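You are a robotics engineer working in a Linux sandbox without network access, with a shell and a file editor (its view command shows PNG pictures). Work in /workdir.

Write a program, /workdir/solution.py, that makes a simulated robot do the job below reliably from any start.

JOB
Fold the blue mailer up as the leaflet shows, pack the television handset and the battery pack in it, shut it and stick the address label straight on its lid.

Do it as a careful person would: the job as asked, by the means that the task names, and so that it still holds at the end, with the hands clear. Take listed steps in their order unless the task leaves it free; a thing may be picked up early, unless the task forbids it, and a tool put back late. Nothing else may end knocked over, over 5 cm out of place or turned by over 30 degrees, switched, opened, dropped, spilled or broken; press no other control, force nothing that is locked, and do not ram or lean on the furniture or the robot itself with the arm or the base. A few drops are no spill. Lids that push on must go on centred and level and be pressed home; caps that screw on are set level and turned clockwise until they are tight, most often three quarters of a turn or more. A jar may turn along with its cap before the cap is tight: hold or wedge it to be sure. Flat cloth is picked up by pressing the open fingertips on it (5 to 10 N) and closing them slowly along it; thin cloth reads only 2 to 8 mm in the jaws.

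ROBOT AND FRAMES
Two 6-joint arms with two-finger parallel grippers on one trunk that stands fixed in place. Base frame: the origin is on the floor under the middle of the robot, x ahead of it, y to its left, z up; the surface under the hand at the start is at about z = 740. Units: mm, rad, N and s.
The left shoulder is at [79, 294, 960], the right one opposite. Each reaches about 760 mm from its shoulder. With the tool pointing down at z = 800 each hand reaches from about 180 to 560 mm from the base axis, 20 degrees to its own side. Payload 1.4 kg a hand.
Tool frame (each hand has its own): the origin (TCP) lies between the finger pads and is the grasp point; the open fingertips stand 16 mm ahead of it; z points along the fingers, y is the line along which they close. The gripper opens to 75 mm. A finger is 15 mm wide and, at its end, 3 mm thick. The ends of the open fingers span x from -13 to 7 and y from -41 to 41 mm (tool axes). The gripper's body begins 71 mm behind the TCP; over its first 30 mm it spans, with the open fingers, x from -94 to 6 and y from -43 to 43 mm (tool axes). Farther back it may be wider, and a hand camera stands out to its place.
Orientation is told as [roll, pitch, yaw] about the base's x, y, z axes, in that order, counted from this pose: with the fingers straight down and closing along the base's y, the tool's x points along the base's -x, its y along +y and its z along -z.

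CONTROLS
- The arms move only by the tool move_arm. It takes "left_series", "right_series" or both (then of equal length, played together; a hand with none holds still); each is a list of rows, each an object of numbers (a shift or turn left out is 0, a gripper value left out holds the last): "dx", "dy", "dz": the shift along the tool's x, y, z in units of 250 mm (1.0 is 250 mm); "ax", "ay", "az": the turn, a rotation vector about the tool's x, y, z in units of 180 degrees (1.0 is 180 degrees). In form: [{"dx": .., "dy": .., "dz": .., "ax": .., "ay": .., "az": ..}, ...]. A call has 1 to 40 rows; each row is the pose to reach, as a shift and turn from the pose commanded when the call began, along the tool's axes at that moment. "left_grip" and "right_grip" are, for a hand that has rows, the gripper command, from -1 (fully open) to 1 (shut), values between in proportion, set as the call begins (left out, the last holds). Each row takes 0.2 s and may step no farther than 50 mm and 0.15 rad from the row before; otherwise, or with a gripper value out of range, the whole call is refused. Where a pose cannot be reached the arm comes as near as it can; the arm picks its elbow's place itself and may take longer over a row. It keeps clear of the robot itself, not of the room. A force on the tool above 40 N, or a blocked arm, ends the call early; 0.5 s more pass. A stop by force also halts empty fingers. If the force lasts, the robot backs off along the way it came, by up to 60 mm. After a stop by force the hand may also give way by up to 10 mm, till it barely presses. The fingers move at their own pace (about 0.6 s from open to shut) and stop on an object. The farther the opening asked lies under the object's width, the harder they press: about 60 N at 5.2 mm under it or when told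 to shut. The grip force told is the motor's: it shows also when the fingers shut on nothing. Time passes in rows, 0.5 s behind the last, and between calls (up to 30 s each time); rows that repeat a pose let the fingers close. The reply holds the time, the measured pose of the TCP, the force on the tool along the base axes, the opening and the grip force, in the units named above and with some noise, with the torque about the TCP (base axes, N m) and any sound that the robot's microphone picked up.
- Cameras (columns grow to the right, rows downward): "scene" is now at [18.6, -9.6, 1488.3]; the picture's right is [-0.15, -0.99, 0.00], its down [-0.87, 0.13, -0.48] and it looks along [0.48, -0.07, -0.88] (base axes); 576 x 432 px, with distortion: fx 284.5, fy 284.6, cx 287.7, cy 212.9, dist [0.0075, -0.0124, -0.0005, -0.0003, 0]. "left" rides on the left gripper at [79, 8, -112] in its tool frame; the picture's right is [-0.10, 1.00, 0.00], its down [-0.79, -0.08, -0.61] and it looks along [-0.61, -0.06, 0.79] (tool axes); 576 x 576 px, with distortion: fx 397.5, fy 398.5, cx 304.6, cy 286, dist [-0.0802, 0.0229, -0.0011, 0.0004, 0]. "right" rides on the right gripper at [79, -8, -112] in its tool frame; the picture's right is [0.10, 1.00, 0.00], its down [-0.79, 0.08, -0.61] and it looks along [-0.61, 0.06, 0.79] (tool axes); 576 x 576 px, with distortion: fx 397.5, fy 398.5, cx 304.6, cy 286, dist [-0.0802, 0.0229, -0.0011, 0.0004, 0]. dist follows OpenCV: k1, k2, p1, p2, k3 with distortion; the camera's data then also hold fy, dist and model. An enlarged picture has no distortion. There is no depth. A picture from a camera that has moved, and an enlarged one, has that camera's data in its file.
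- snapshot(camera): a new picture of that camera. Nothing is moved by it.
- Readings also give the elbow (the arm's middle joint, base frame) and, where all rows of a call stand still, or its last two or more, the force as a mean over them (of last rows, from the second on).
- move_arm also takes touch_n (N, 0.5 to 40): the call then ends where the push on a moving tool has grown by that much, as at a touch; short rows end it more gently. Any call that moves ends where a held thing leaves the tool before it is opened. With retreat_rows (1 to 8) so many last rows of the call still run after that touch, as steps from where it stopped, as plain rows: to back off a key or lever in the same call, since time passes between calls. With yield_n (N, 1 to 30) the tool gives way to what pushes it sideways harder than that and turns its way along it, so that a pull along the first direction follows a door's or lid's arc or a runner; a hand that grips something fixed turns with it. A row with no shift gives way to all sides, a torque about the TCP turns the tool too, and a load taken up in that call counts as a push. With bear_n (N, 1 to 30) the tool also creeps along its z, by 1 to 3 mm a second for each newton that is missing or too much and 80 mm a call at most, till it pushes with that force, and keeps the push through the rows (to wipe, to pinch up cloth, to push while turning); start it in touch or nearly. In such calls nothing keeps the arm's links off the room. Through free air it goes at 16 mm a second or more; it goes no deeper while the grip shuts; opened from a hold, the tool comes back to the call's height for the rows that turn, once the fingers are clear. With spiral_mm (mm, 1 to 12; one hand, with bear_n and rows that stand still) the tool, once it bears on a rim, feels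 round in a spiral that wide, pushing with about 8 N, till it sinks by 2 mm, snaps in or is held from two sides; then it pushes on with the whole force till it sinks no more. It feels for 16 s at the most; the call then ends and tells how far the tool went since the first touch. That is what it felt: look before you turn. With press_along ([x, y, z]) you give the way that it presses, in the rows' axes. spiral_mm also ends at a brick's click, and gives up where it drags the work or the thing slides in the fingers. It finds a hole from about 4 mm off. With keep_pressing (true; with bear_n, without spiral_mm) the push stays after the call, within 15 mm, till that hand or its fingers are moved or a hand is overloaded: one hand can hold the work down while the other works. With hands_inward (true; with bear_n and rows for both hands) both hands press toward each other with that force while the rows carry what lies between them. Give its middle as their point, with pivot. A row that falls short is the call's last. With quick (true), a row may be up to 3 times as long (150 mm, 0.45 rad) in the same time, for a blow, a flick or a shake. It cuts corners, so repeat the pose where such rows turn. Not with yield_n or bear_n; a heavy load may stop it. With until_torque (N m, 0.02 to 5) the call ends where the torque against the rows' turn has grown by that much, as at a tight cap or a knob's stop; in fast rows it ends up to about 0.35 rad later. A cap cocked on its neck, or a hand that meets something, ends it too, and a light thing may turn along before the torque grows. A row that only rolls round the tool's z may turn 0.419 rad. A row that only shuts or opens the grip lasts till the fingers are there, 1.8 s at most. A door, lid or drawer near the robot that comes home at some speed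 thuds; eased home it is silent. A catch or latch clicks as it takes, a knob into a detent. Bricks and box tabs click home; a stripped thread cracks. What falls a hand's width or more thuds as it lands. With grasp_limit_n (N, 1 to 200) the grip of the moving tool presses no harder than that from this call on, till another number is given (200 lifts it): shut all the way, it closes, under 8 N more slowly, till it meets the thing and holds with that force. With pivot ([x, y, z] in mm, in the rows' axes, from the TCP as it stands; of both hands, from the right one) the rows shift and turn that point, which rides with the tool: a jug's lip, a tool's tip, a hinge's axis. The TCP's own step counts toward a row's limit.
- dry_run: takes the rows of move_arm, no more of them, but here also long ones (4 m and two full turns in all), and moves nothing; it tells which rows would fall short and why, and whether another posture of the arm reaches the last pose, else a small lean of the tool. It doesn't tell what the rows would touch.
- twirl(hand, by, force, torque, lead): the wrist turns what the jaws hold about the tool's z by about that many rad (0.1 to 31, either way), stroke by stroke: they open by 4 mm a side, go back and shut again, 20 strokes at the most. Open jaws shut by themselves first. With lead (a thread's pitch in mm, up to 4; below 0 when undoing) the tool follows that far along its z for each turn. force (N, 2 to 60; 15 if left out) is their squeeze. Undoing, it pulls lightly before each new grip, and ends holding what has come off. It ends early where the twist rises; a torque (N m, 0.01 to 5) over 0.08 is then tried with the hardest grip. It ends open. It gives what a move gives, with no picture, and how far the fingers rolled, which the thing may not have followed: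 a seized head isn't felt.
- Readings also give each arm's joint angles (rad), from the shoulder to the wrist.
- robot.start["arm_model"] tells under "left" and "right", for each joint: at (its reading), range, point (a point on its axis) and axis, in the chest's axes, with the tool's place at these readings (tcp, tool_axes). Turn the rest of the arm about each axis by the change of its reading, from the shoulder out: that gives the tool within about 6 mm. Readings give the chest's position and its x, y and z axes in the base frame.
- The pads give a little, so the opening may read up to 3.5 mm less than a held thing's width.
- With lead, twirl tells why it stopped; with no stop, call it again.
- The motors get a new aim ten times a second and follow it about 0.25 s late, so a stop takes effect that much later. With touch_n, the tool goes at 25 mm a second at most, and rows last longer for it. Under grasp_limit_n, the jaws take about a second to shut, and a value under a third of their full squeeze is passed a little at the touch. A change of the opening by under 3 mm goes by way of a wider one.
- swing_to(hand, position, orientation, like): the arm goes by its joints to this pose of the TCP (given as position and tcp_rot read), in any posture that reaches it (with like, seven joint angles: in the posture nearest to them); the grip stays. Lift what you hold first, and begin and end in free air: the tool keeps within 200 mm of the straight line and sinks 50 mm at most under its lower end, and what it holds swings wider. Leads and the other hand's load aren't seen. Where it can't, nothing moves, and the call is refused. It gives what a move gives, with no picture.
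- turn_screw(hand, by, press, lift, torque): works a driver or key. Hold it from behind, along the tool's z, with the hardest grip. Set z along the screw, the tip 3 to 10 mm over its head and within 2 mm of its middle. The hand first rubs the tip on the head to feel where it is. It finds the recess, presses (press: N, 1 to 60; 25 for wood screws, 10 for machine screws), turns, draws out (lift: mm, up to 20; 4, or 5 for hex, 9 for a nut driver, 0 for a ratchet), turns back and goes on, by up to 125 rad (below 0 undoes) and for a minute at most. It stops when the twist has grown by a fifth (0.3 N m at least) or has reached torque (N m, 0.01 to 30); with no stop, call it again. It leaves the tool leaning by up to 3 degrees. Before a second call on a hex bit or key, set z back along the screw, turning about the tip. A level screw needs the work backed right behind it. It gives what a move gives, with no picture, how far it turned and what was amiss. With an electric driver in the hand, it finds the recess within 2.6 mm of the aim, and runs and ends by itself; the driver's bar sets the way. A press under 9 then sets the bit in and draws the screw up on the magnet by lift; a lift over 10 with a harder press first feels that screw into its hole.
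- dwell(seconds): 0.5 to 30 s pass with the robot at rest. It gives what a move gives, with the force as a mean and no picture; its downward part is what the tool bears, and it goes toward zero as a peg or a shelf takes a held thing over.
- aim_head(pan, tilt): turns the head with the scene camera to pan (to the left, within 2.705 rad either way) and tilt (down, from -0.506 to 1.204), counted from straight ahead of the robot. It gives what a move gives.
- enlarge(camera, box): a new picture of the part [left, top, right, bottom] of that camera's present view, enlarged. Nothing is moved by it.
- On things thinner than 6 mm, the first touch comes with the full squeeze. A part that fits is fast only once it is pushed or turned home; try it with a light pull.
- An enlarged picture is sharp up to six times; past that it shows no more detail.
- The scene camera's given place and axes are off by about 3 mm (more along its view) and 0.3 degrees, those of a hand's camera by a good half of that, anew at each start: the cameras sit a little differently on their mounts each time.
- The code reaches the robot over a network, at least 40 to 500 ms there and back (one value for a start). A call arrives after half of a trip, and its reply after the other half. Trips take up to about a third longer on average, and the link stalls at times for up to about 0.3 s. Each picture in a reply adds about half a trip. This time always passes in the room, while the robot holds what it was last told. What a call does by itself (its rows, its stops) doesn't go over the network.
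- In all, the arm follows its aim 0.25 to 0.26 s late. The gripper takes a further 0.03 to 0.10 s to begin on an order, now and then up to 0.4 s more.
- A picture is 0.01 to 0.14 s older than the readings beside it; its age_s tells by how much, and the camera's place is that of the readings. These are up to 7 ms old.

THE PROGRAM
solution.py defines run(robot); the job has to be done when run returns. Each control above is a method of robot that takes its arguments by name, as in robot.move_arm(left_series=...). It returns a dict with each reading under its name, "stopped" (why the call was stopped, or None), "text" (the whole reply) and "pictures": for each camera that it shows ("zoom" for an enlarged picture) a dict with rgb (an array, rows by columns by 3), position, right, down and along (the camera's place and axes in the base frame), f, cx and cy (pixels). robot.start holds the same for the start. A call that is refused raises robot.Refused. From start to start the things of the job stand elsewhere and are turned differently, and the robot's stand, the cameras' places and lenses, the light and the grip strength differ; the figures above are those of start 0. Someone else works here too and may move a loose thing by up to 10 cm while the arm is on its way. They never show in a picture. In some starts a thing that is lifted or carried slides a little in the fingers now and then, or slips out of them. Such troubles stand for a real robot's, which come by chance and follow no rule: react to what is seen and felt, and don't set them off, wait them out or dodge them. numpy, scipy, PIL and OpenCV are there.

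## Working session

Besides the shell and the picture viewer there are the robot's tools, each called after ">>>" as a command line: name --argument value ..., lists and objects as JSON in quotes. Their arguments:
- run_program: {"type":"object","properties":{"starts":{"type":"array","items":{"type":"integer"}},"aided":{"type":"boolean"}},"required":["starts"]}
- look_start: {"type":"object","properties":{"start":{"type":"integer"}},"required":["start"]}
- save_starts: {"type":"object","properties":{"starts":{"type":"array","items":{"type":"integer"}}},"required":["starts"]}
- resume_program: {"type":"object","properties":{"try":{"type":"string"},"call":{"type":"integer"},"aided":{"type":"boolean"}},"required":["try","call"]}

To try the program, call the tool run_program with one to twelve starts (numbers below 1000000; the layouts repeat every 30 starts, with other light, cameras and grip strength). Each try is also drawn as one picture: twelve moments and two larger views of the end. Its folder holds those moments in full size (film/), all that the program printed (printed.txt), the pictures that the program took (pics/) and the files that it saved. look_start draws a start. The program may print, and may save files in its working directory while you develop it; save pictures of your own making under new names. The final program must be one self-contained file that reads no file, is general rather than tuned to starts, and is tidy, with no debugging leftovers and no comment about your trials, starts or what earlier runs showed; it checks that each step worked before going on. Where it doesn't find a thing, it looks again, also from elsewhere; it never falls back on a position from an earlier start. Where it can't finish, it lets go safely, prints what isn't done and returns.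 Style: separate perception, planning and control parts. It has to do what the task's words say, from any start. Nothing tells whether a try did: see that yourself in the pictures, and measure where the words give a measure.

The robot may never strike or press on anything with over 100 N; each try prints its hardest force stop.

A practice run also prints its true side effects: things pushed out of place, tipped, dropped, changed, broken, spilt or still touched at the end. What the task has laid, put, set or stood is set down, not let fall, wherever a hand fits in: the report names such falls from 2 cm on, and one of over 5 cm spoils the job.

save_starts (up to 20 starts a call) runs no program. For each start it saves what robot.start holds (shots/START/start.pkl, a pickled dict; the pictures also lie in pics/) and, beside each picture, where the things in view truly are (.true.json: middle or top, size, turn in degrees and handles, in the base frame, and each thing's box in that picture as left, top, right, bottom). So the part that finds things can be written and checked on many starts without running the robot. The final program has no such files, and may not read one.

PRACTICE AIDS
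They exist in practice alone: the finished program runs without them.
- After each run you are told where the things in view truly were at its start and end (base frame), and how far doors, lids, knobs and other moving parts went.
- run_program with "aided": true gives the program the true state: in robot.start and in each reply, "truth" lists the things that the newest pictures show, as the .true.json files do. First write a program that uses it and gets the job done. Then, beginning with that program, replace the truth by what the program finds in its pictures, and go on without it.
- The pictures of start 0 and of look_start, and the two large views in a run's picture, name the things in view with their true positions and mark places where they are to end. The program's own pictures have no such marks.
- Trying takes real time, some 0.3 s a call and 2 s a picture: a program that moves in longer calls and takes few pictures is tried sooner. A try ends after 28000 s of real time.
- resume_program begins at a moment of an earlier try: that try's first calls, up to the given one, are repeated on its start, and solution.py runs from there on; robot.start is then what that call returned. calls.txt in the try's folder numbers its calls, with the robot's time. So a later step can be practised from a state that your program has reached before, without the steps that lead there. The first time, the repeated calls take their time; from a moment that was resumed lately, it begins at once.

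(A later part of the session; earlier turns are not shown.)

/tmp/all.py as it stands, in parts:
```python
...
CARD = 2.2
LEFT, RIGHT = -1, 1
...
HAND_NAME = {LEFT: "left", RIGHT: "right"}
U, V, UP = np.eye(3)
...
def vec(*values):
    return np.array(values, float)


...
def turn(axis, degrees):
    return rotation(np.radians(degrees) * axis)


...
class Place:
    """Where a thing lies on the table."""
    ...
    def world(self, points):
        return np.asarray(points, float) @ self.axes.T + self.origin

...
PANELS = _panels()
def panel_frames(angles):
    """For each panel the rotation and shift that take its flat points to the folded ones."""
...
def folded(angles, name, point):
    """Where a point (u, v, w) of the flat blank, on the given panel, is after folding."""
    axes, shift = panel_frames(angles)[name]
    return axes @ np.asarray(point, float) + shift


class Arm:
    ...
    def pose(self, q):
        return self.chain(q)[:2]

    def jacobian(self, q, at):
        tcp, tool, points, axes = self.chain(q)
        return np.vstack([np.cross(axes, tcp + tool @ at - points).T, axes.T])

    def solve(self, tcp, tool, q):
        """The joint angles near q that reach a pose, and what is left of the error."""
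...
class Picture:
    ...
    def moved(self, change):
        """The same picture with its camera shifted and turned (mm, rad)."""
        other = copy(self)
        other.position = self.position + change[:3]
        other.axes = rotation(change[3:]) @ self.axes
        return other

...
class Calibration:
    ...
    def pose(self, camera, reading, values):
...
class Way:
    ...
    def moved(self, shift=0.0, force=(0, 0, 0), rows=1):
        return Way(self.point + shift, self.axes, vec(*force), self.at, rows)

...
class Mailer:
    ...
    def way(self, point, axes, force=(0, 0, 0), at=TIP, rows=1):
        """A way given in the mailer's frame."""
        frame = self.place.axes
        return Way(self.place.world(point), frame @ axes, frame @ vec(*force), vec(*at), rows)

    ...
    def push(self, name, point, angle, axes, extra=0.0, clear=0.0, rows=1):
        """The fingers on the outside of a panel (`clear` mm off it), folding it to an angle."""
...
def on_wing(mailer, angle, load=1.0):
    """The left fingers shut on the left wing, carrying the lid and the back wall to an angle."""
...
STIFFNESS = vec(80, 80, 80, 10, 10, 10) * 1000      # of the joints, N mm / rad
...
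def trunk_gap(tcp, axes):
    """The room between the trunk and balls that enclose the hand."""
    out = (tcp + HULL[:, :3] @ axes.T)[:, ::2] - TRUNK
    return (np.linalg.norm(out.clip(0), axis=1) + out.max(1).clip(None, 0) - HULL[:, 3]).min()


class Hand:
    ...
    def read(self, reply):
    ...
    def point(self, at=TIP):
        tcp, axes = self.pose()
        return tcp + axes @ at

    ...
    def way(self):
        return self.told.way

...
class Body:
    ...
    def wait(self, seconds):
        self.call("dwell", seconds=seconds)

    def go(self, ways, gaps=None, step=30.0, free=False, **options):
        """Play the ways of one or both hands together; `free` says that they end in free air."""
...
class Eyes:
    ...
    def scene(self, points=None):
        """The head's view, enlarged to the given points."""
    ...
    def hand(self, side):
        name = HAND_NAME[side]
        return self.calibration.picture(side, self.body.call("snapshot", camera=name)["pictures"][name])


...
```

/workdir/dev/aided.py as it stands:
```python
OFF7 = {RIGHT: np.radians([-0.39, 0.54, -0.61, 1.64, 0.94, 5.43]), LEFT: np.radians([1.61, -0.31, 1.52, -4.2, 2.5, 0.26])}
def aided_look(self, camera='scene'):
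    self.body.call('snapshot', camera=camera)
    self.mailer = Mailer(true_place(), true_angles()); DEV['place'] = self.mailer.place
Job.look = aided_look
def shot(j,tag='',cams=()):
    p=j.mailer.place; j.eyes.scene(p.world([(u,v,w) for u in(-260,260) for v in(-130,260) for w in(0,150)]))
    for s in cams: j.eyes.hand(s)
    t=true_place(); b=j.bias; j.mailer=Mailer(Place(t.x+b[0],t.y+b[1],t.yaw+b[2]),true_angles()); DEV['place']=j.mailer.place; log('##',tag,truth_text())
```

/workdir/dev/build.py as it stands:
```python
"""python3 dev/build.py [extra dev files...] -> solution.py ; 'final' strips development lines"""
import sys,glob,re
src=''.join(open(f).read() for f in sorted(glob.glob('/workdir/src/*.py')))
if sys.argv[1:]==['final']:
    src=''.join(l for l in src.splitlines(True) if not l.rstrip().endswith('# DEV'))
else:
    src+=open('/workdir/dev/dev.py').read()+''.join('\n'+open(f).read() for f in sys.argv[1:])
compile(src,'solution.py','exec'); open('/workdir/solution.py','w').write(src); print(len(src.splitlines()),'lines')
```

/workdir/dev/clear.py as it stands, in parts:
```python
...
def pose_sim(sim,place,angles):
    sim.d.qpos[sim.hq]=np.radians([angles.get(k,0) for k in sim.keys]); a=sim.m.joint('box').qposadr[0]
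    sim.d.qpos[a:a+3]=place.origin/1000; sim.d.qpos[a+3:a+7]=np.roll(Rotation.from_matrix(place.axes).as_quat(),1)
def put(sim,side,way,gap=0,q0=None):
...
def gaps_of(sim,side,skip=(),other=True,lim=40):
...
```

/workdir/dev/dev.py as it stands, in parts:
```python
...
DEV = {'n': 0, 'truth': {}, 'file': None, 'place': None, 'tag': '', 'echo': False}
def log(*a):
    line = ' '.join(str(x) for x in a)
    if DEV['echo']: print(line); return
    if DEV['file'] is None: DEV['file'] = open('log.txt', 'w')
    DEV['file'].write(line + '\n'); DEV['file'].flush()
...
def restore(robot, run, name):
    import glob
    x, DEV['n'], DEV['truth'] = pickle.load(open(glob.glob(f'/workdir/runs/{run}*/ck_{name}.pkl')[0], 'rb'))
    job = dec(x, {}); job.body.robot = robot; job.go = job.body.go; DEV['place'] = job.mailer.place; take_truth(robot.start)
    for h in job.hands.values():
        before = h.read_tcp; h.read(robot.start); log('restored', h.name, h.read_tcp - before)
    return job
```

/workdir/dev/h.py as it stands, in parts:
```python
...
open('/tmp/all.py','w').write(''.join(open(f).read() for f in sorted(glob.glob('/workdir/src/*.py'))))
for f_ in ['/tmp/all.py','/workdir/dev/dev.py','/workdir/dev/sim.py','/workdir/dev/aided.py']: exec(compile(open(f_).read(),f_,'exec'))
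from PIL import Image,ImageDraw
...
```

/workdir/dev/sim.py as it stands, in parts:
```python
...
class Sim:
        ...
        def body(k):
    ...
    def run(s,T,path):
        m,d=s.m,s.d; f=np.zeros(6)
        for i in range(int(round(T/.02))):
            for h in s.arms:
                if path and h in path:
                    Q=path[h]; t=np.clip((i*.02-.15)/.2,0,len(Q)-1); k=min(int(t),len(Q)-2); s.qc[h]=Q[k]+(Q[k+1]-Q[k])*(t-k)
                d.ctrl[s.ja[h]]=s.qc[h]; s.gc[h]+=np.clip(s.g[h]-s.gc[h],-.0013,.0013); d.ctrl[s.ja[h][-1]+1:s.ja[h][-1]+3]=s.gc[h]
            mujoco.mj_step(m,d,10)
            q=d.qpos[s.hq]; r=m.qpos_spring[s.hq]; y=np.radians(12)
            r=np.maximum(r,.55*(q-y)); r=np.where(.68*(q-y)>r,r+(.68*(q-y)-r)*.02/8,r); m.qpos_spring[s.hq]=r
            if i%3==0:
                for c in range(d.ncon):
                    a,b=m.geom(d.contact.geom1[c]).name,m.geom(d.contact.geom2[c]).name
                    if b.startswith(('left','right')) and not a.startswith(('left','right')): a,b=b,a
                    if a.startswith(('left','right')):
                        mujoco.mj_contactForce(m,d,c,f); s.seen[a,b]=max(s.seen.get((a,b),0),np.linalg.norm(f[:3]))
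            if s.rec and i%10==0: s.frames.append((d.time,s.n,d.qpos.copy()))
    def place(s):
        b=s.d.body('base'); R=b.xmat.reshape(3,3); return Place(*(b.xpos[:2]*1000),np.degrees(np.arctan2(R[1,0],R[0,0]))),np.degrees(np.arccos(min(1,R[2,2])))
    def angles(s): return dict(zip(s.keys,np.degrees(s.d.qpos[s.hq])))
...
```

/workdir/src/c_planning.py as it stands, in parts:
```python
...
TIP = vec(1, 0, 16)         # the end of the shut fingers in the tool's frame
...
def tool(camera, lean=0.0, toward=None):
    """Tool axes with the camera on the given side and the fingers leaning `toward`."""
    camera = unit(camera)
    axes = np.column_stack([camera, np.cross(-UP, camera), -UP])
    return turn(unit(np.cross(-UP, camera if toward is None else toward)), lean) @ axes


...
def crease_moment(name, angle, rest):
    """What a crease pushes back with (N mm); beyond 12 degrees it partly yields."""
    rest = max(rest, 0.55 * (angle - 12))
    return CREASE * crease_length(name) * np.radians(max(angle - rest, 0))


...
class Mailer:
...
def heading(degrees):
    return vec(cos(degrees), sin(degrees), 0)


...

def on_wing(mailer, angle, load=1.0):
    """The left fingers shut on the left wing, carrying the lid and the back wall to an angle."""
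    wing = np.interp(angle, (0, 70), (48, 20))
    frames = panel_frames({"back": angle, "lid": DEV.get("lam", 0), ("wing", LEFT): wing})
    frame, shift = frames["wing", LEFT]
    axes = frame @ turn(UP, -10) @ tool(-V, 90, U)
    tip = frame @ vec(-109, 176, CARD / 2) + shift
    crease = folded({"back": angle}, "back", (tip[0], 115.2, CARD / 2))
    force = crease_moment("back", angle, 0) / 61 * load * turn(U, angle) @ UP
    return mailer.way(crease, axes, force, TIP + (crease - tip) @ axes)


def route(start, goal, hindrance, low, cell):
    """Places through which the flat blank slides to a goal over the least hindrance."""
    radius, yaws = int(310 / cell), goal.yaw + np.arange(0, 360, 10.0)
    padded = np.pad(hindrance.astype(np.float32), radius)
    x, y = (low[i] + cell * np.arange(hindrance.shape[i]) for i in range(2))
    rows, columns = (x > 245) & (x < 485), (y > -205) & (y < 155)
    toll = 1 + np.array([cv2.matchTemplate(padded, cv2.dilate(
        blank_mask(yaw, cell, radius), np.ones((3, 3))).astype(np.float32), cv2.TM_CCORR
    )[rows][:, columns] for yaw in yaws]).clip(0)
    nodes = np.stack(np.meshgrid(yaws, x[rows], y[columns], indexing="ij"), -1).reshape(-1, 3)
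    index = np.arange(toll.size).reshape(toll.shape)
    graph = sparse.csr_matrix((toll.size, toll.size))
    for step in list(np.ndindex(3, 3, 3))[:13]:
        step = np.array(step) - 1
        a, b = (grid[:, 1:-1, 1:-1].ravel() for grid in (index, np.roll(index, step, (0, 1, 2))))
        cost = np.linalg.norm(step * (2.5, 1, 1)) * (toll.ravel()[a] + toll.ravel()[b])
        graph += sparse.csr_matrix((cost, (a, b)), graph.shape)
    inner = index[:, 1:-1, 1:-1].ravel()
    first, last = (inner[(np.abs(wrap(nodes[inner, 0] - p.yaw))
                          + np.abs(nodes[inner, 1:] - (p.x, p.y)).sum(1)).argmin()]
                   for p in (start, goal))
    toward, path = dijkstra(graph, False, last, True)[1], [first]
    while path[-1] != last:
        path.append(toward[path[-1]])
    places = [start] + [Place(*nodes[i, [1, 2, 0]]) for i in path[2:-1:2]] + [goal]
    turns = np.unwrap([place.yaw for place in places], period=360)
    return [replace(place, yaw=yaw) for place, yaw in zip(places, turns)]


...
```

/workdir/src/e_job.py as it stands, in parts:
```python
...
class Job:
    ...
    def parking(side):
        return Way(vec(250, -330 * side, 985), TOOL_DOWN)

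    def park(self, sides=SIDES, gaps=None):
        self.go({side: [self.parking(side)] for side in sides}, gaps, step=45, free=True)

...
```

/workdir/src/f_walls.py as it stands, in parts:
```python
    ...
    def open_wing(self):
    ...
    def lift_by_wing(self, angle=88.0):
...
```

>>> resume_program --try "028_start15" --call 65 --aided true

```text
start 15: the program ran to its end; ended at 146 s after 15 calls; force stops 0; side effects: none; picture: runs/030_start15/film.png
truly, at the start (base frame, mm): blue mailer middle [424.0, -19.0, 741.0], turned -68.0 degrees; television handset middle [454.0, 353.0, 749.0], turned 38.0 degrees; blue mailer inside top [428.0, -17.0, 743.0], turned -68.0 degrees; battery pack middle [337.0, 358.0, 748.0], turned -22.0 degrees; address label middle [425.0, -375.0, 815.0], turned -100.0 degrees; blue mailer left inner wall middle [349.0, 163.0, 741.0], turned to 0.0 degrees (shut 90.0, open 0.0); blue mailer left wall top middle [362.0, 132.0, 741.0], turned to 0.0 degrees (shut 90.0, open 0.0); blue mailer left outer wall middle [375.0, 101.0, 741.0], turned to -0.0 degrees (shut 90.0, open 0.0); blue mailer left back ear middle [455.0, 123.0, 741.0], turned to 0.0 degrees (shut 90.0, open 0.0); blue mailer left front ear middle [302.0, 59.0, 741.0], turned to -0.0 degrees (shut 90.0, open 0.0); blue mailer front wall middle [346.0, -51.0, 741.0], turned to 0.0 degrees (shut 90.0, open 0.0); blue mailer left lid wing middle [537.0, 147.0, 741.0], turned to 0.0 degrees (shut 90.0, open 0.0); blue mailer right front ear middle [392.0, -160.0, 741.0], turned to -0.0 degrees (shut 90.0, open 0.0); blue mailer back wall middle [502.0, 14.0, 741.0], turned to -0.0 degrees (shut 90.0, open 0.0); blue mailer right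 outer wall middle [473.0, -138.0, 741.0], turned to -0.0 degrees (shut 90.0, open 0.0); blue mailer right wall top middle [486.0, -169.0, 741.0], turned to 0.0 degrees (shut 90.0, open 0.0)
truly, at the end (base frame, mm): blue mailer middle [301.0, 4.0, 742.0], turned -92.0 degrees; television handset middle [454.0, 353.0, 749.0], turned 38.0 degrees; blue mailer inside top [305.0, 4.0, 743.0], turned -92.0 degrees; battery pack middle [337.0, 358.0, 748.0], turned -22.0 degrees; address label middle [425.0, -375.0, 815.0], turned -100.0 degrees; blue mailer left inner wall middle [307.0, 200.0, 742.0], turned to -0.0 degrees (shut 90.0, open 0.0); blue mailer right inner wall middle [295.0, -192.0, 742.0], turned to 0.0 degrees (shut 90.0, open 0.0); blue mailer left wall top middle [306.0, 166.0, 742.0], turned to 0.5 degrees (shut 90.0, open 0.0); blue mailer right wall top middle [296.0, -159.0, 742.0], turned to 0.5 degrees (shut 90.0, open 0.0); label feeder middle [465.0, -382.0, 777.0], turned -100.0 degrees; blue mailer left outer wall middle [305.0, 133.0, 742.0], turned to 0.0 degrees (shut 90.0, open 0.0); blue mailer left front ear middle [222.0, 125.0, 742.0], turned to 0.2 degrees (shut 90.0, open 0.0); blue mailer right outer wall middle [297.0, -125.0, 742.0], turned to 0.2 degrees (shut 90.0, open 0.0); blue mailer right front ear middle [215.0, -113.0, 742.0], turned to 0.1 degrees (shut 90.0, open 0.0); blue mailer left back ear middle [388.0, 120.0, 742.0], turned to 0.2 degrees (shut 90.0, open 0.0); blue mailer right back ear middle [381.0, -117.0, 742.0], turned to 0.2 degrees (shut 90.0, open 0.0)
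truly, parts that move: blue mailer left inner wall turns from 90 (shut) to 0 (open) degrees: 0 at the start, 0 to 0 on the way, -0 at the end; blue mailer left wall top turns from 90 (shut) to 0 (open) degrees: 0 at the start, 0 to 0.5 on the way, 0.5 at the end; blue mailer left outer wall turns from 90 (shut) to 0 (open) degrees: -0 at the start, -0 to -0 on the way, 0 at the end; blue mailer left back ear turns from 90 (shut) to 0 (open) degrees: 0 at the start, 0 to 0.2 on the way, 0.2 at the end; blue mailer left front ear turns from 90 (shut) to 0 (open) degrees: -0 at the start, -0 to 0.2 on the way, 0.2 at the end; blue mailer front wall turns from 90 (shut) to 0 (open) degrees: 0 at the start, 0 to 0.2 on the way, 0.2 at the end; blue mailer left lid wing turns from 90 (shut) to 0 (open) degrees: 0 at the start, 0 to 8.2 on the way, 8.2 at the end; blue mailer right front ear turns from 90 (shut) to 0 (open) degrees: -0 at the start, -0 to 0.1 on the way, 0.1 at the end
```

```bash
cd /workdir && cat runs/030*/log.txt | cut -c1-200 | head -30
```

```text
restored right [ 0.8 -1.  -0.1]
restored left [-37.3 -11.9 -15.7]
[66] run<run t=125 |r[  5 -17   5] F[ 1 -1 24] g0 |l[-100   25  114] F[ 1 -1 -2] g0 box(301,4,-92,t0) Lw=22
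[67] hand<run box(301,4,-92,t0) Lw=22
88 -12 [-49.3 -11.8  -7. ]
[68] run<run t=127 |l[-101   39  112] F[ 1 -1  0] g0 box(301,4,-92,t0) Lw=22
[69] hand<run box(301,4,-92,t0) Lw=22
88 -25 [-49.5 -10.7  -1.8]
[70] run<run t=129 |l[-103   19  108] F[-1  2 -2] g0 box(301,4,-92,t0) Lw=22
[71] hand<run box(301,4,-92,t0) Lw=22
100 -40 [-61.   -9.5  -2. ]
[72] run<run t=131 |l[-104    6  102] F[ 0 -2  1] g0 box(301,4,-92,t0) Lw=22
[73] hand<run box(301,4,-92,t0) Lw=22
112 -55 [-64.9  -7.4  -2.5]
[74] run<run t=135 box(301,4,-92,t0) Lw=22
[75] run<run t=136 |l[-107  122  103] F[-1 -1  0] g0 box(301,4,-92,t0) Lw=8
[76] run<run t=138 |l[-107  123  103] F[ 0 -2  1] g30 box(301,4,-92,t0) Lw=8
[77] run<run t=139 |l[-153  116  124] F[ 1  0 -1] g30 box(301,4,-92,t0) Lw=8
[78] lift_off<run t=141 |r[  5 -14  58] F[ 1 -1 -2] g0 |l[-154  120  175] F[ 1 -1 -2] g30 box(301,4,-92,t0) Lw=8
[79] park<run t=145 |r[338 -73 244] F[-1 -3 -2] g0 |l[-321  -39  247] F[-1  0 -2] g30 box(301,4,-92,t0) Lw=8
[80] scene<shot box(301,4,-92,t0) Lw=8
## end box(301,4,-92,t0) Lw=8
real time 43
```

```bash
cd /workdir && cat > dev/r2.py <<'E'
@guarded
def run(robot):
    j=restore(robot,'025','flat')
    for k in range(3):
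        j.open_wing(); shot(j,'wing')
        if j.mailer.angles['wing',LEFT]>14: break
    else: return
    def hook():
        m=j.mailer
        for th,lam in ((88,-12),(88,-25),(100,-40),(112,-55)):
            DEV['lam']=lam; j.go({LEFT:[on_wing(m,th).moved(force=on_wing(m,th).force,rows=4)]}); j.eyes.hand(RIGHT); log(th,lam,j.hands[LEFT].point(j.hands[LEFT].way.at)-j.hands[LEFT].way.point)
        j.body.wait(3); j.eyes.scene(m.place.world([(u,v,w) for u in(-260,260) for v in(-130,260) for w in(0,150)])); DEV['lam']=-15
    DEV['hook']=hook
    j.lift_by_wing(); j.park(); shot(j,'lift')
E
python3 dev/build.py dev/aided.py dev/r2.py
```

```text
1299 lines
```

>>> resume_program --try "025_start15" --call 46 --aided true

```text
start 15: the program ran to its end; ended at 145 s after 30 calls; force stops 0; side effects: none; picture: runs/031_start15/film.png
truly, at the start (base frame, mm): blue mailer middle [424.0, -19.0, 741.0], turned -68.0 degrees; television handset middle [454.0, 353.0, 749.0], turned 38.0 degrees; blue mailer inside top [428.0, -17.0, 743.0], turned -68.0 degrees; battery pack middle [337.0, 358.0, 748.0], turned -22.0 degrees; address label middle [425.0, -375.0, 815.0], turned -100.0 degrees; blue mailer left inner wall middle [349.0, 163.0, 741.0], turned to 0.0 degrees (shut 90.0, open 0.0); blue mailer left wall top middle [362.0, 132.0, 741.0], turned to 0.0 degrees (shut 90.0, open 0.0); blue mailer left outer wall middle [375.0, 101.0, 741.0], turned to -0.0 degrees (shut 90.0, open 0.0); blue mailer left back ear middle [455.0, 123.0, 741.0], turned to 0.0 degrees (shut 90.0, open 0.0); blue mailer left front ear middle [302.0, 59.0, 741.0], turned to -0.0 degrees (shut 90.0, open 0.0); blue mailer front wall middle [346.0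, -51.0, 741.0], turned to 0.0 degrees (shut 90.0, open 0.0); blue mailer left lid wing middle [537.0, 147.0, 741.0], turned to 0.0 degrees (shut 90.0, open 0.0); blue mailer right front ear middle [392.0, -160.0, 741.0], turned to -0.0 degrees (shut 90.0, open 0.0); blue mailer back wall middle [502.0, 14.0, 741.0], turned to -0.0 degrees (shut 90.0, open 0.0); blue mailer right outer wall middle [473.0, -138.0, 741.0], turned to -0.0 degrees (shut 90.0, open 0.0); blue mailer right wall top middle [486.0, -169.0, 741.0], turned to 0.0 degrees (shut 90.0, open 0.0)
truly, at the end (base frame, mm): blue mailer middle [299.0, 7.0, 741.0], turned -88.0 degrees; television handset middle [454.0, 353.0, 749.0], turned 38.0 degrees; blue mailer inside top [303.0, 8.0, 743.0], turned -88.0 degrees; battery pack middle [337.0, 358.0, 748.0], turned -22.0 degrees; address label middle [425.0, -375.0, 815.0], turned -100.0 degrees; blue mailer left inner wall middle [291.0, 203.0, 742.0], turned to -0.0 degrees (shut 90.0, open 0.0); blue mailer right inner wall middle [308.0, -189.0, 742.0], turned to 0.0 degrees (shut 90.0, open 0.0); blue mailer left wall top middle [293.0, 170.0, 742.0], turned to 0.5 degrees (shut 90.0, open 0.0); blue mailer right wall top middle [306.0, -155.0, 742.0], turned to 0.5 degrees (shut 90.0, open 0.0); label feeder middle [465.0, -382.0, 777.0], turned -100.0 degrees; blue mailer left outer wall middle [294.0, 136.0, 742.0], turned to 0.0 degrees (shut 90.0, open 0.0); blue mailer left lid wing middle [429.0, 120.0, 823.0], turned to 25.4 degrees (shut 90.0, open 0.0); blue mailer left front ear middle [211.0, 122.0, 742.0], turned to 0.2 degrees (shut 90.0, open 0.0); blue mailer left back ear middle [368.0, 129.0, 763.0], turned to 0.2 degrees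 (shut 90.0, open 0.0); blue mailer right front ear middle [221.0, -115.0, 742.0], turned to 0.1 degrees (shut 90.0, open 0.0); blue mailer right outer wall middle [305.0, -122.0, 742.0], turned to 0.0 degrees (shut 90.0, open 0.0)
truly, parts that move: blue mailer left inner wall turns from 90 (shut) to 0 (open) degrees: 0 at the start, 0 to 0 on the way, -0 at the end; blue mailer left wall top turns from 90 (shut) to 0 (open) degrees: 0 at the start, 0 to 0.5 on the way, 0.5 at the end; blue mailer left outer wall turns from 90 (shut) to 0 (open) degrees: -0 at the start, -0 to -0 on the way, 0 at the end; blue mailer left back ear turns from 90 (shut) to 0 (open) degrees: 0 at the start, 0 to 0.2 on the way, 0.2 at the end; blue mailer left front ear turns from 90 (shut) to 0 (open) degrees: -0 at the start, -0 to 0.2 on the way, 0.2 at the end; blue mailer front wall turns from 90 (shut) to 0 (open) degrees: 0 at the start, 0 to 0.2 on the way, 0.2 at the end; blue mailer left lid wing turns from 90 (shut) to 0 (open) degrees: 0 at the start, 0 to 47 on the way, 25.4 at the end; blue mailer right front ear turns from 90 (shut) to 0 (open) degrees: -0 at the start, -0 to 0.1 on the way, 0.1 at the end
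```

```bash
cd /workdir && cat runs/031*/log.txt | cut -c1-200 | grep -v "hand<\|scene<" | head -60
```

```text
restored right [-0.7  0.3 -0.2]
restored left [-1.2 -0.5 -0.2]
[47] reach<open_wing t=83 |r[ 69 167  15] F[0 1 2] g0 |l[-145  173   13] F[0 1 3] g0 box(301,7,-88,t0)
[48] bear<open_wing t=86 |r[ 71 166   3] F[ 0  0 18] g0 box(301,7,-88,t0)
[49] bear<pry t=88 |l[-150  172   -2] F[ 0 -3  6] g0 box(301,7,-88,t0)
[50] pry<open_wing t=90 |l[-137  172   -1] F[-11   0   3] g0 box(301,7,-88,t0)
[51] pry<open_wing t=93 |l[-138  172    4] F[-8 -1 -2] g0 box(301,7,-88,t0) Lw=5
[52] pry<open_wing t=96 |l[-155  173   19] F[ 2  5 -1] g0 box(301,7,-88,t0) Lw=25
[53] lift_off<open_wing t=98 |r[ 69 168  54] F[-1  0 -2] g0 |l[-156  175   69] F[ 0  0 -2] g0 box(301,7,-88,t0) Lw=25
## wing box(301,7,-88,t0) Lw=25
[55] reach<lift_by_wing t=103 |r[  1 -17  14] F[2 0 2] g0 |l[-138  178   28] F[1 1 1] g42 box(301,7,-88,t0) Lw=25
[56] bear<lift_by_wing t=106 |r[  2 -17   5] F[ 1 -1 23] g0 box(301,7,-88,t0) Lw=25
[57] lift_by_wing<run t=108 |l[-100  177   16] F[0 3 0] g42 box(301,7,-88,t0) Lw=25
[58] lift_by_wing<run t=110 |l[-100  177   17] F[1 5 0] g2 box(301,7,-88,t0) Lw=47
[59] lift_by_wing<run t=114 |l[-107   45  124] F[-2  4  4] g2 box(300,7,-88,t0) B=91 L=-3 Lw=20
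[60] lift_by_wing<run t=121 box(300,7,-88,t0) B=91 L=-3 Lw=20
[61] hook<lift_by_wing t=122 |l[-107   62  124] F[ 3  5 -3] g2 box(300,7,-88,t0) B=88 L=-12 Lw=20
88 -12 [-2.5 -1.3  0.8]
[63] hook<lift_by_wing t=124 |l[-107   80  119] F[1 3 0] g2 box(300,7,-88,t0) B=80 L=-15 Lw=20
88 -25 [ 3.3 -0.3 -0.9]
[65] hook<lift_by_wing t=126 |l[-108   72  119] F[ 2  8 -1] g2 box(300,7,-88,t0) B=87 L=-23 Lw=20
100 -40 [7.1 0.6 0.7]
[67] hook<lift_by_wing t=129 |l[-108   68  119] F[0 7 4] g2 box(300,7,-88,t0) B=91 L=-28 Lw=20
112 -55 [14.5  1.1  4.1]
[69] hook<lift_by_wing t=133 |l[-108   66  118] F[-2  8  5] g2 box(299,7,-88,t0) B=94 L=-32 Lw=20
[71] lift_by_wing<run t=136 |l[-107  139   87] F[-1 -4  0] g2 box(299,7,-88,t0) B=46 L=-13 Lw=28
[72] lift_by_wing<run t=137 |l[-108  140   87] F[0 0 0] g30 box(299,7,-88,t0) B=46 L=-13 Lw=25
[73] lift_by_wing<run t=139 |l[-151  137  114] F[ 1  0 -2] g30 box(299,7,-88,t0) B=46 L=-13 Lw=25
[74] lift_off<lift_by_wing t=141 |r[  0 -16  58] F[ 1  0 -2] g0 |l[-153  140  165] F[ 1 -3 -1] g30 box(299,7,-88,t0) B=46 L=-13 Lw=25
[75] park<run t=145 |r[338 -74 244] F[-1 -2  0] g0 |l[-321  -41  245] F[1 2 0] g30 box(299,7,-88,t0) B=46 L=-13 Lw=25
## lift box(299,7,-88,t0) B=46 L=-13 Lw=25
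real time 119
```

```bash
cd /workdir && python3 - <<'E'
s=open('src/c_planning.py').read()
a=s.index('def on_wing'); b=s.index('def route')
s=s[:a]+'''def on_wing(mailer, wall, lid=0.0, load=1.0):
    """The left fingers shut on the left wing, holding the back wall and the lid at two angles."""
    wing = np.interp(wall, (0, 70), (48, 20))
    frame, shift = panel_frames({"back": wall, "lid": lid, ("wing", LEFT): wing})["wing", LEFT]
    axes = frame @ turn(UP, -10) @ tool(-V, 90, U)
    tip = frame @ vec(-109, 176, CARD / 2) + shift
    moment = crease_moment("back", wall, 0) + 1
    force = (moment + crease_moment("lid", -lid, 0)) / 61
    line = folded({"back": wall}, "back", (tip[0], 54 + moment / force, CARD / 2))
    return mailer.way(line, axes, force * load * turn(U, wall) @ UP, TIP + (line - tip) @ axes)


'''+s[b:]
open('src/c_planning.py','w').write(s)
s=open('dev/sim.py').read().replace('neg=25','neg=140').replace('r=np.maximum(r,.55*(q-y)); r=','r=np.clip(r,.55*(q-y),np.maximum(.55*(q+y),.68*(q-y)+2*y*.68)); r=')
open('dev/sim.py','w').write(s)
E
cat > /tmp/c1.py <<'E'
exec(open('/workdir/dev/h.py').read())
sim=Sim(Place(305,17,-90),[]); A_=sim.arms['left']
for y in (10,80):
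 for l1 in (-45,-55,-65):
  P=Place(305,y,-90); m=Mailer(P,{}); q=None; out=[]
  hold=m.way((-10,-30,CARD),tool(U,14,heading(165)),-UP*18)
  for th in (0,40,80,100,120,140):
    lam=np.interp(th,(75,140),(0,l1)); w=on_wing(m,th,lam); pose_sim(sim,P,{'back':th,'lid':lam,('wing',LEFT):np.interp(th,(0,70),(48,20))}); put(sim,RIGHT,hold)
    if q is None: q,e,mar=put(sim,LEFT,w,2)
    q,e=A_.solve(w.tcp,w.axes,q); sim.d.qpos[sim.jq['left']]=q
    c=q+A_.jacobian(q,w.at)[:3].T@w.force/STIFFNESS; mar=np.degrees(np.minimum(c-A_.low,A_.high-c))
    g=gaps_of(sim,LEFT,(('f0,f1,f2,f3','wingL'),('f0,f1','lid'),('f0','table'),('f0,f1','flap'))); g={k:x for k,x in g.items() if x!=0}; k=min(g,key=g.get) if g else ('','')
    g2=gaps_of(sim,RIGHT,(('f0,f1,f2','base'),('f0,f1,f2','table'),('f0,f1','front'))); g2={k:x for k,x in g2.items() if x!=0}; k2=min(g2,key=g2.get) if g2 else ('','')
    if th>=80: out.append(f"{th}:"+(f'R{e:.0f} ' if e>1 else '')+f"j{mar.argmin()+1}={mar.min():.0f},{k[0]}>{k[1][:6]}={g.get(k,40):.0f},T{trunk_gap(*A_.pose(c)):.0f},H:{k2[0]}>{k2[1][:5]}={g2.get(k2,40):.0f}")
  print(y,l1,' '.join(out))
E
python3 /tmp/c1.py
```

```text
10 -45 80:j5=19,>=40,T88,H:f2>front=32 100:j3=14,>=40,T39,H:f2>front=32 120:j3=4,f0>right_=25,T-2,H:body>lid=15 140:R45 j3=-3,cam>table=-5,T-63,H:wrist2>flap=-12
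10 -55 80:j5=19,>=40,T88,H:f2>front=32 100:j3=17,>=40,T37,H:f2>front=32 120:j3=9,f0>right_=27,T-4,H:body>lid=17 140:j3=3,cam>table=19,T-31,H:body>lid=1
10 -65 80:j5=18,>=40,T87,H:f2>front=32 100:j5=18,>=40,T37,H:f2>front=32 120:j3=14,f0>right_=31,T-3,H:body>lid=20 140:j3=10,f0>right_=22,T-28,H:body>lid=7
80 -45 80:j5=12,>=40,T86,H:f2>front=32 100:j5=11,>=40,T38,H:f2>front=32 120:j5=12,f0>right_=25,T0,H:body>lid=15 140:j3=5,cam>table=10,T-23,H:wrist2>flap=-11
80 -55 80:j5=12,>=40,T85,H:f2>front=32 100:j5=12,>=40,T37,H:f2>front=32 120:j5=15,f0>right_=27,T-1,H:body>lid=17 140:j3=13,cam>table=19,T-24,H:body>lid=1
80 -65 80:j5=12,>=40,T85,H:f2>front=32 100:j5=14,>=40,T37,H:f2>front=32 120:j5=17,f0>right_=31,T1,H:body>lid=20 140:j3=21,f0>right_=22,T-18,H:body>lid=7
```

```bash
cd /workdir && cat >> dev/clear.py <<'E'
def sweep(sim,P,states,skipL=(),skipR=(),gapL=0,gapR=0,tag=''):
    """states: list of (label, angles, leftway, rightway) -> worst margins, following the joints continuously"""
    q={LEFT:None,RIGHT:None}; worst={}
    def note(k,x,lab):
        if x<worst.get(k,(1e9,))[0]: worst[k]=(x,lab)
    for lab,A,wl,wr in states:
        pose_sim(sim,P,A)
        for s,w,gp in((LEFT,wl,gapL),(RIGHT,wr,gapR)):
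            if w is None: put(sim,s,Job.parking(s)); continue
            arm=sim.arms[HAND_NAME[s]]; q[s],e,_=put(sim,s,w,gp,q[s]); n=HAND_NAME[s][0].upper()
            c=q[s]+arm.jacobian(q[s],w.at)[:3].T@w.force/STIFFNESS; mar=np.degrees(np.minimum(c-arm.low,arm.high-c))
            note(n+'j',mar.min()-e,f'{lab}:j{mar.argmin()+1}'); note(n+'T',trunk_gap(*arm.pose(c)),lab)
        for s,w,sk in((LEFT,wl,skipL),(RIGHT,wr,skipR)):
            if w is None: continue
            for k,x in gaps_of(sim,s,sk).items():
                if x!=0: note(HAND_NAME[s][0].upper()+'c',x,f'{lab}:{k[0]}>{k[1]}')
    print(tag,' '.join(f'{k}={x:.0f}({lab})' for k,(x,lab) in sorted(worst.items()) if x<40))
    return worst
E
cat > /tmp/c1.py <<'E'
exec(open('/workdir/dev/h.py').read())
sim=Sim(Place(305,17,-90),[])
S0={**dict.fromkeys(PANELS,0.),'back':84,'lid':-35,('wing',LEFT):22}
for y in (10,80):
 P=Place(390,y,-90); m=Mailer(P,S0)
 for ul,ll,ur,lr in ((-35,20,35,35),(-40,15,40,40),(-45,12,40,35),(-30,25,30,35),(-55,8,45,35)):
  hold=m.way((ur,22,CARD),turn(U,5)@tool(U,lr,-U),-UP*18-V*5); st=[]
  for a in (0,30,55):
    st.append((a,{**S0,'front':a},m.way(folded({'front':a},'front',(ul,-114.5,0)),turn(U,-4)@tool(-U,ll,U),V*9,TIP+vec(7,3,0)*vec(1,1,0)),hold))
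  for a in (75,100,120,140):
    st.append((a,{**S0,'front':a},m.push('front',(ul,-102),a,turn(U,12)@tool(-U,ll,U)),hold))
  sweep(sim,P,st,(('f0,f1,f2','front'),('f0,f1','table'),('f0','base')),(('f0,f1,f2','base'),('f0,f1,f2','table')),tag=(y,ul,ll,ur,lr))
E
python3 /tmp/c1.py
```

```text
(10, -35, 20, 35, 35) Lc=-13(140:f3>right_body) Rc=-13(140:body>left_f+3)
(10, -40, 15, 40, 40) Lc=-8(140:body>right_body) Rc=-8(140:body>left_body)
(10, -45, 12, 40, 35) Lc=-15(140:body>right_body) Rc=-15(140:body>left_body)
(10, -30, 25, 30, 35) Lc=-11(140:f3>right_body) Rc=-11(140:body>left_f+3)
(10, -55, 8, 45, 35) Lc=-14(140:body>right_body) Rc=-14(140:body>left_body)
(80, -35, 20, 35, 35) Lc=-13(140:f3>right_body) Lj=39(75:j3) Rc=-13(140:body>left_f+3)
(80, -40, 15, 40, 40) Lc=-8(140:body>right_body) Rc=-8(140:body>left_body)
(80, -45, 12, 40, 35) Lc=-15(140:body>right_body) Rc=-15(140:body>left_body)
(80, -30, 25, 30, 35) Lc=-11(140:f3>right_body) Lj=36(75:j3) Rc=-11(140:body>left_f+3)
(80, -55, 8, 45, 35) Lc=-14(140:body>right_body) Rc=-14(140:body>left_body)
```

```bash
cd /workdir && cat > /tmp/c1.py <<'E'
exec(open('/workdir/dev/h.py').read())
sim=Sim(Place(305,17,-90),[])
S0={**dict.fromkeys(PANELS,0.),'back':84,'lid':-35,('wing',LEFT):22}
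for y in (10,80):
 P=Place(390,y,-90); m=Mailer(P,S0)
 for ul,ll,ur,lr,fw,vh,fr in ((-25,15,25,30,38,25,0),(-35,15,35,32,40,25,0),(-35,20,35,32,45,28,0),(-40,20,40,35,40,28,2),(-35,25,35,30,40,28,2)):
  hold=m.way((ur,vh,CARD),turn(U,fr)@tool(U,lr,-U),-UP*18-V*5); st=[]
  for a in (0,30,55):
    st.append((a,{**S0,'front':a},m.way(folded({'front':a},'front',(ul,-114.5,0)),turn(U,-4)@tool(-U,ll*a/55,U),V*9,TIP+vec(7,3,0)*vec(1,1,0)),hold))
  for a in (75,100,120,140):
    st.append((a,{**S0,'front':a},m.push('front',(ul,-102),a,turn(U,np.interp(a,(55,110),(0,fw)))@tool(-U,ll,U)),hold))
  sweep(sim,P,st,(('f0,f1,f2','front'),('f0,f1','table'),('f0','base')),(('f0,f1,f2','base'),('f0,f1,f2','table')),tag=(y,ul,ll,ur,lr,fw))
E
python3 /tmp/c1.py
```

```text
(10, -25, 15, 25, 30, 38) Lc=16(140:body>right_body) Rc=-5(0:body>lid)
(10, -35, 15, 35, 32, 40) Lc=23(140:body>right_body) Lj=39(120:j3) Rc=-6(0:body>lid)
(10, -35, 20, 35, 32, 45) Lc=28(55:body>right_body) Lj=32(120:j3) Rc=-8(0:body>lid)
(10, -40, 20, 40, 35, 40) Lc=24(55:body>right_body) Lj=34(120:j3) Rc=-5(0:body>lid)
(10, -35, 25, 35, 30, 40) Lc=25(55:body>right_body) Lj=31(120:j3) Rc=-4(0:body>lid)
(80, -25, 15, 25, 30, 38) Lc=16(140:body>right_body) Lj=29(120:j3) Rc=-5(0:body>lid)
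(80, -35, 15, 35, 32, 40) Lc=23(140:body>right_body) Lj=25(120:j3) Rc=-6(0:body>lid)
(80, -35, 20, 35, 32, 45) Lc=28(55:body>right_body) Lj=19(120:j3) Rc=-8(0:body>lid)
(80, -40, 20, 40, 35, 40) Lc=24(55:body>right_body) Lj=21(120:j3) Rc=-5(0:body>lid)
(80, -35, 25, 35, 30, 40) Lc=25(55:body>right_body) Lj=19(120:j3) Rc=-4(0:body>lid)
```

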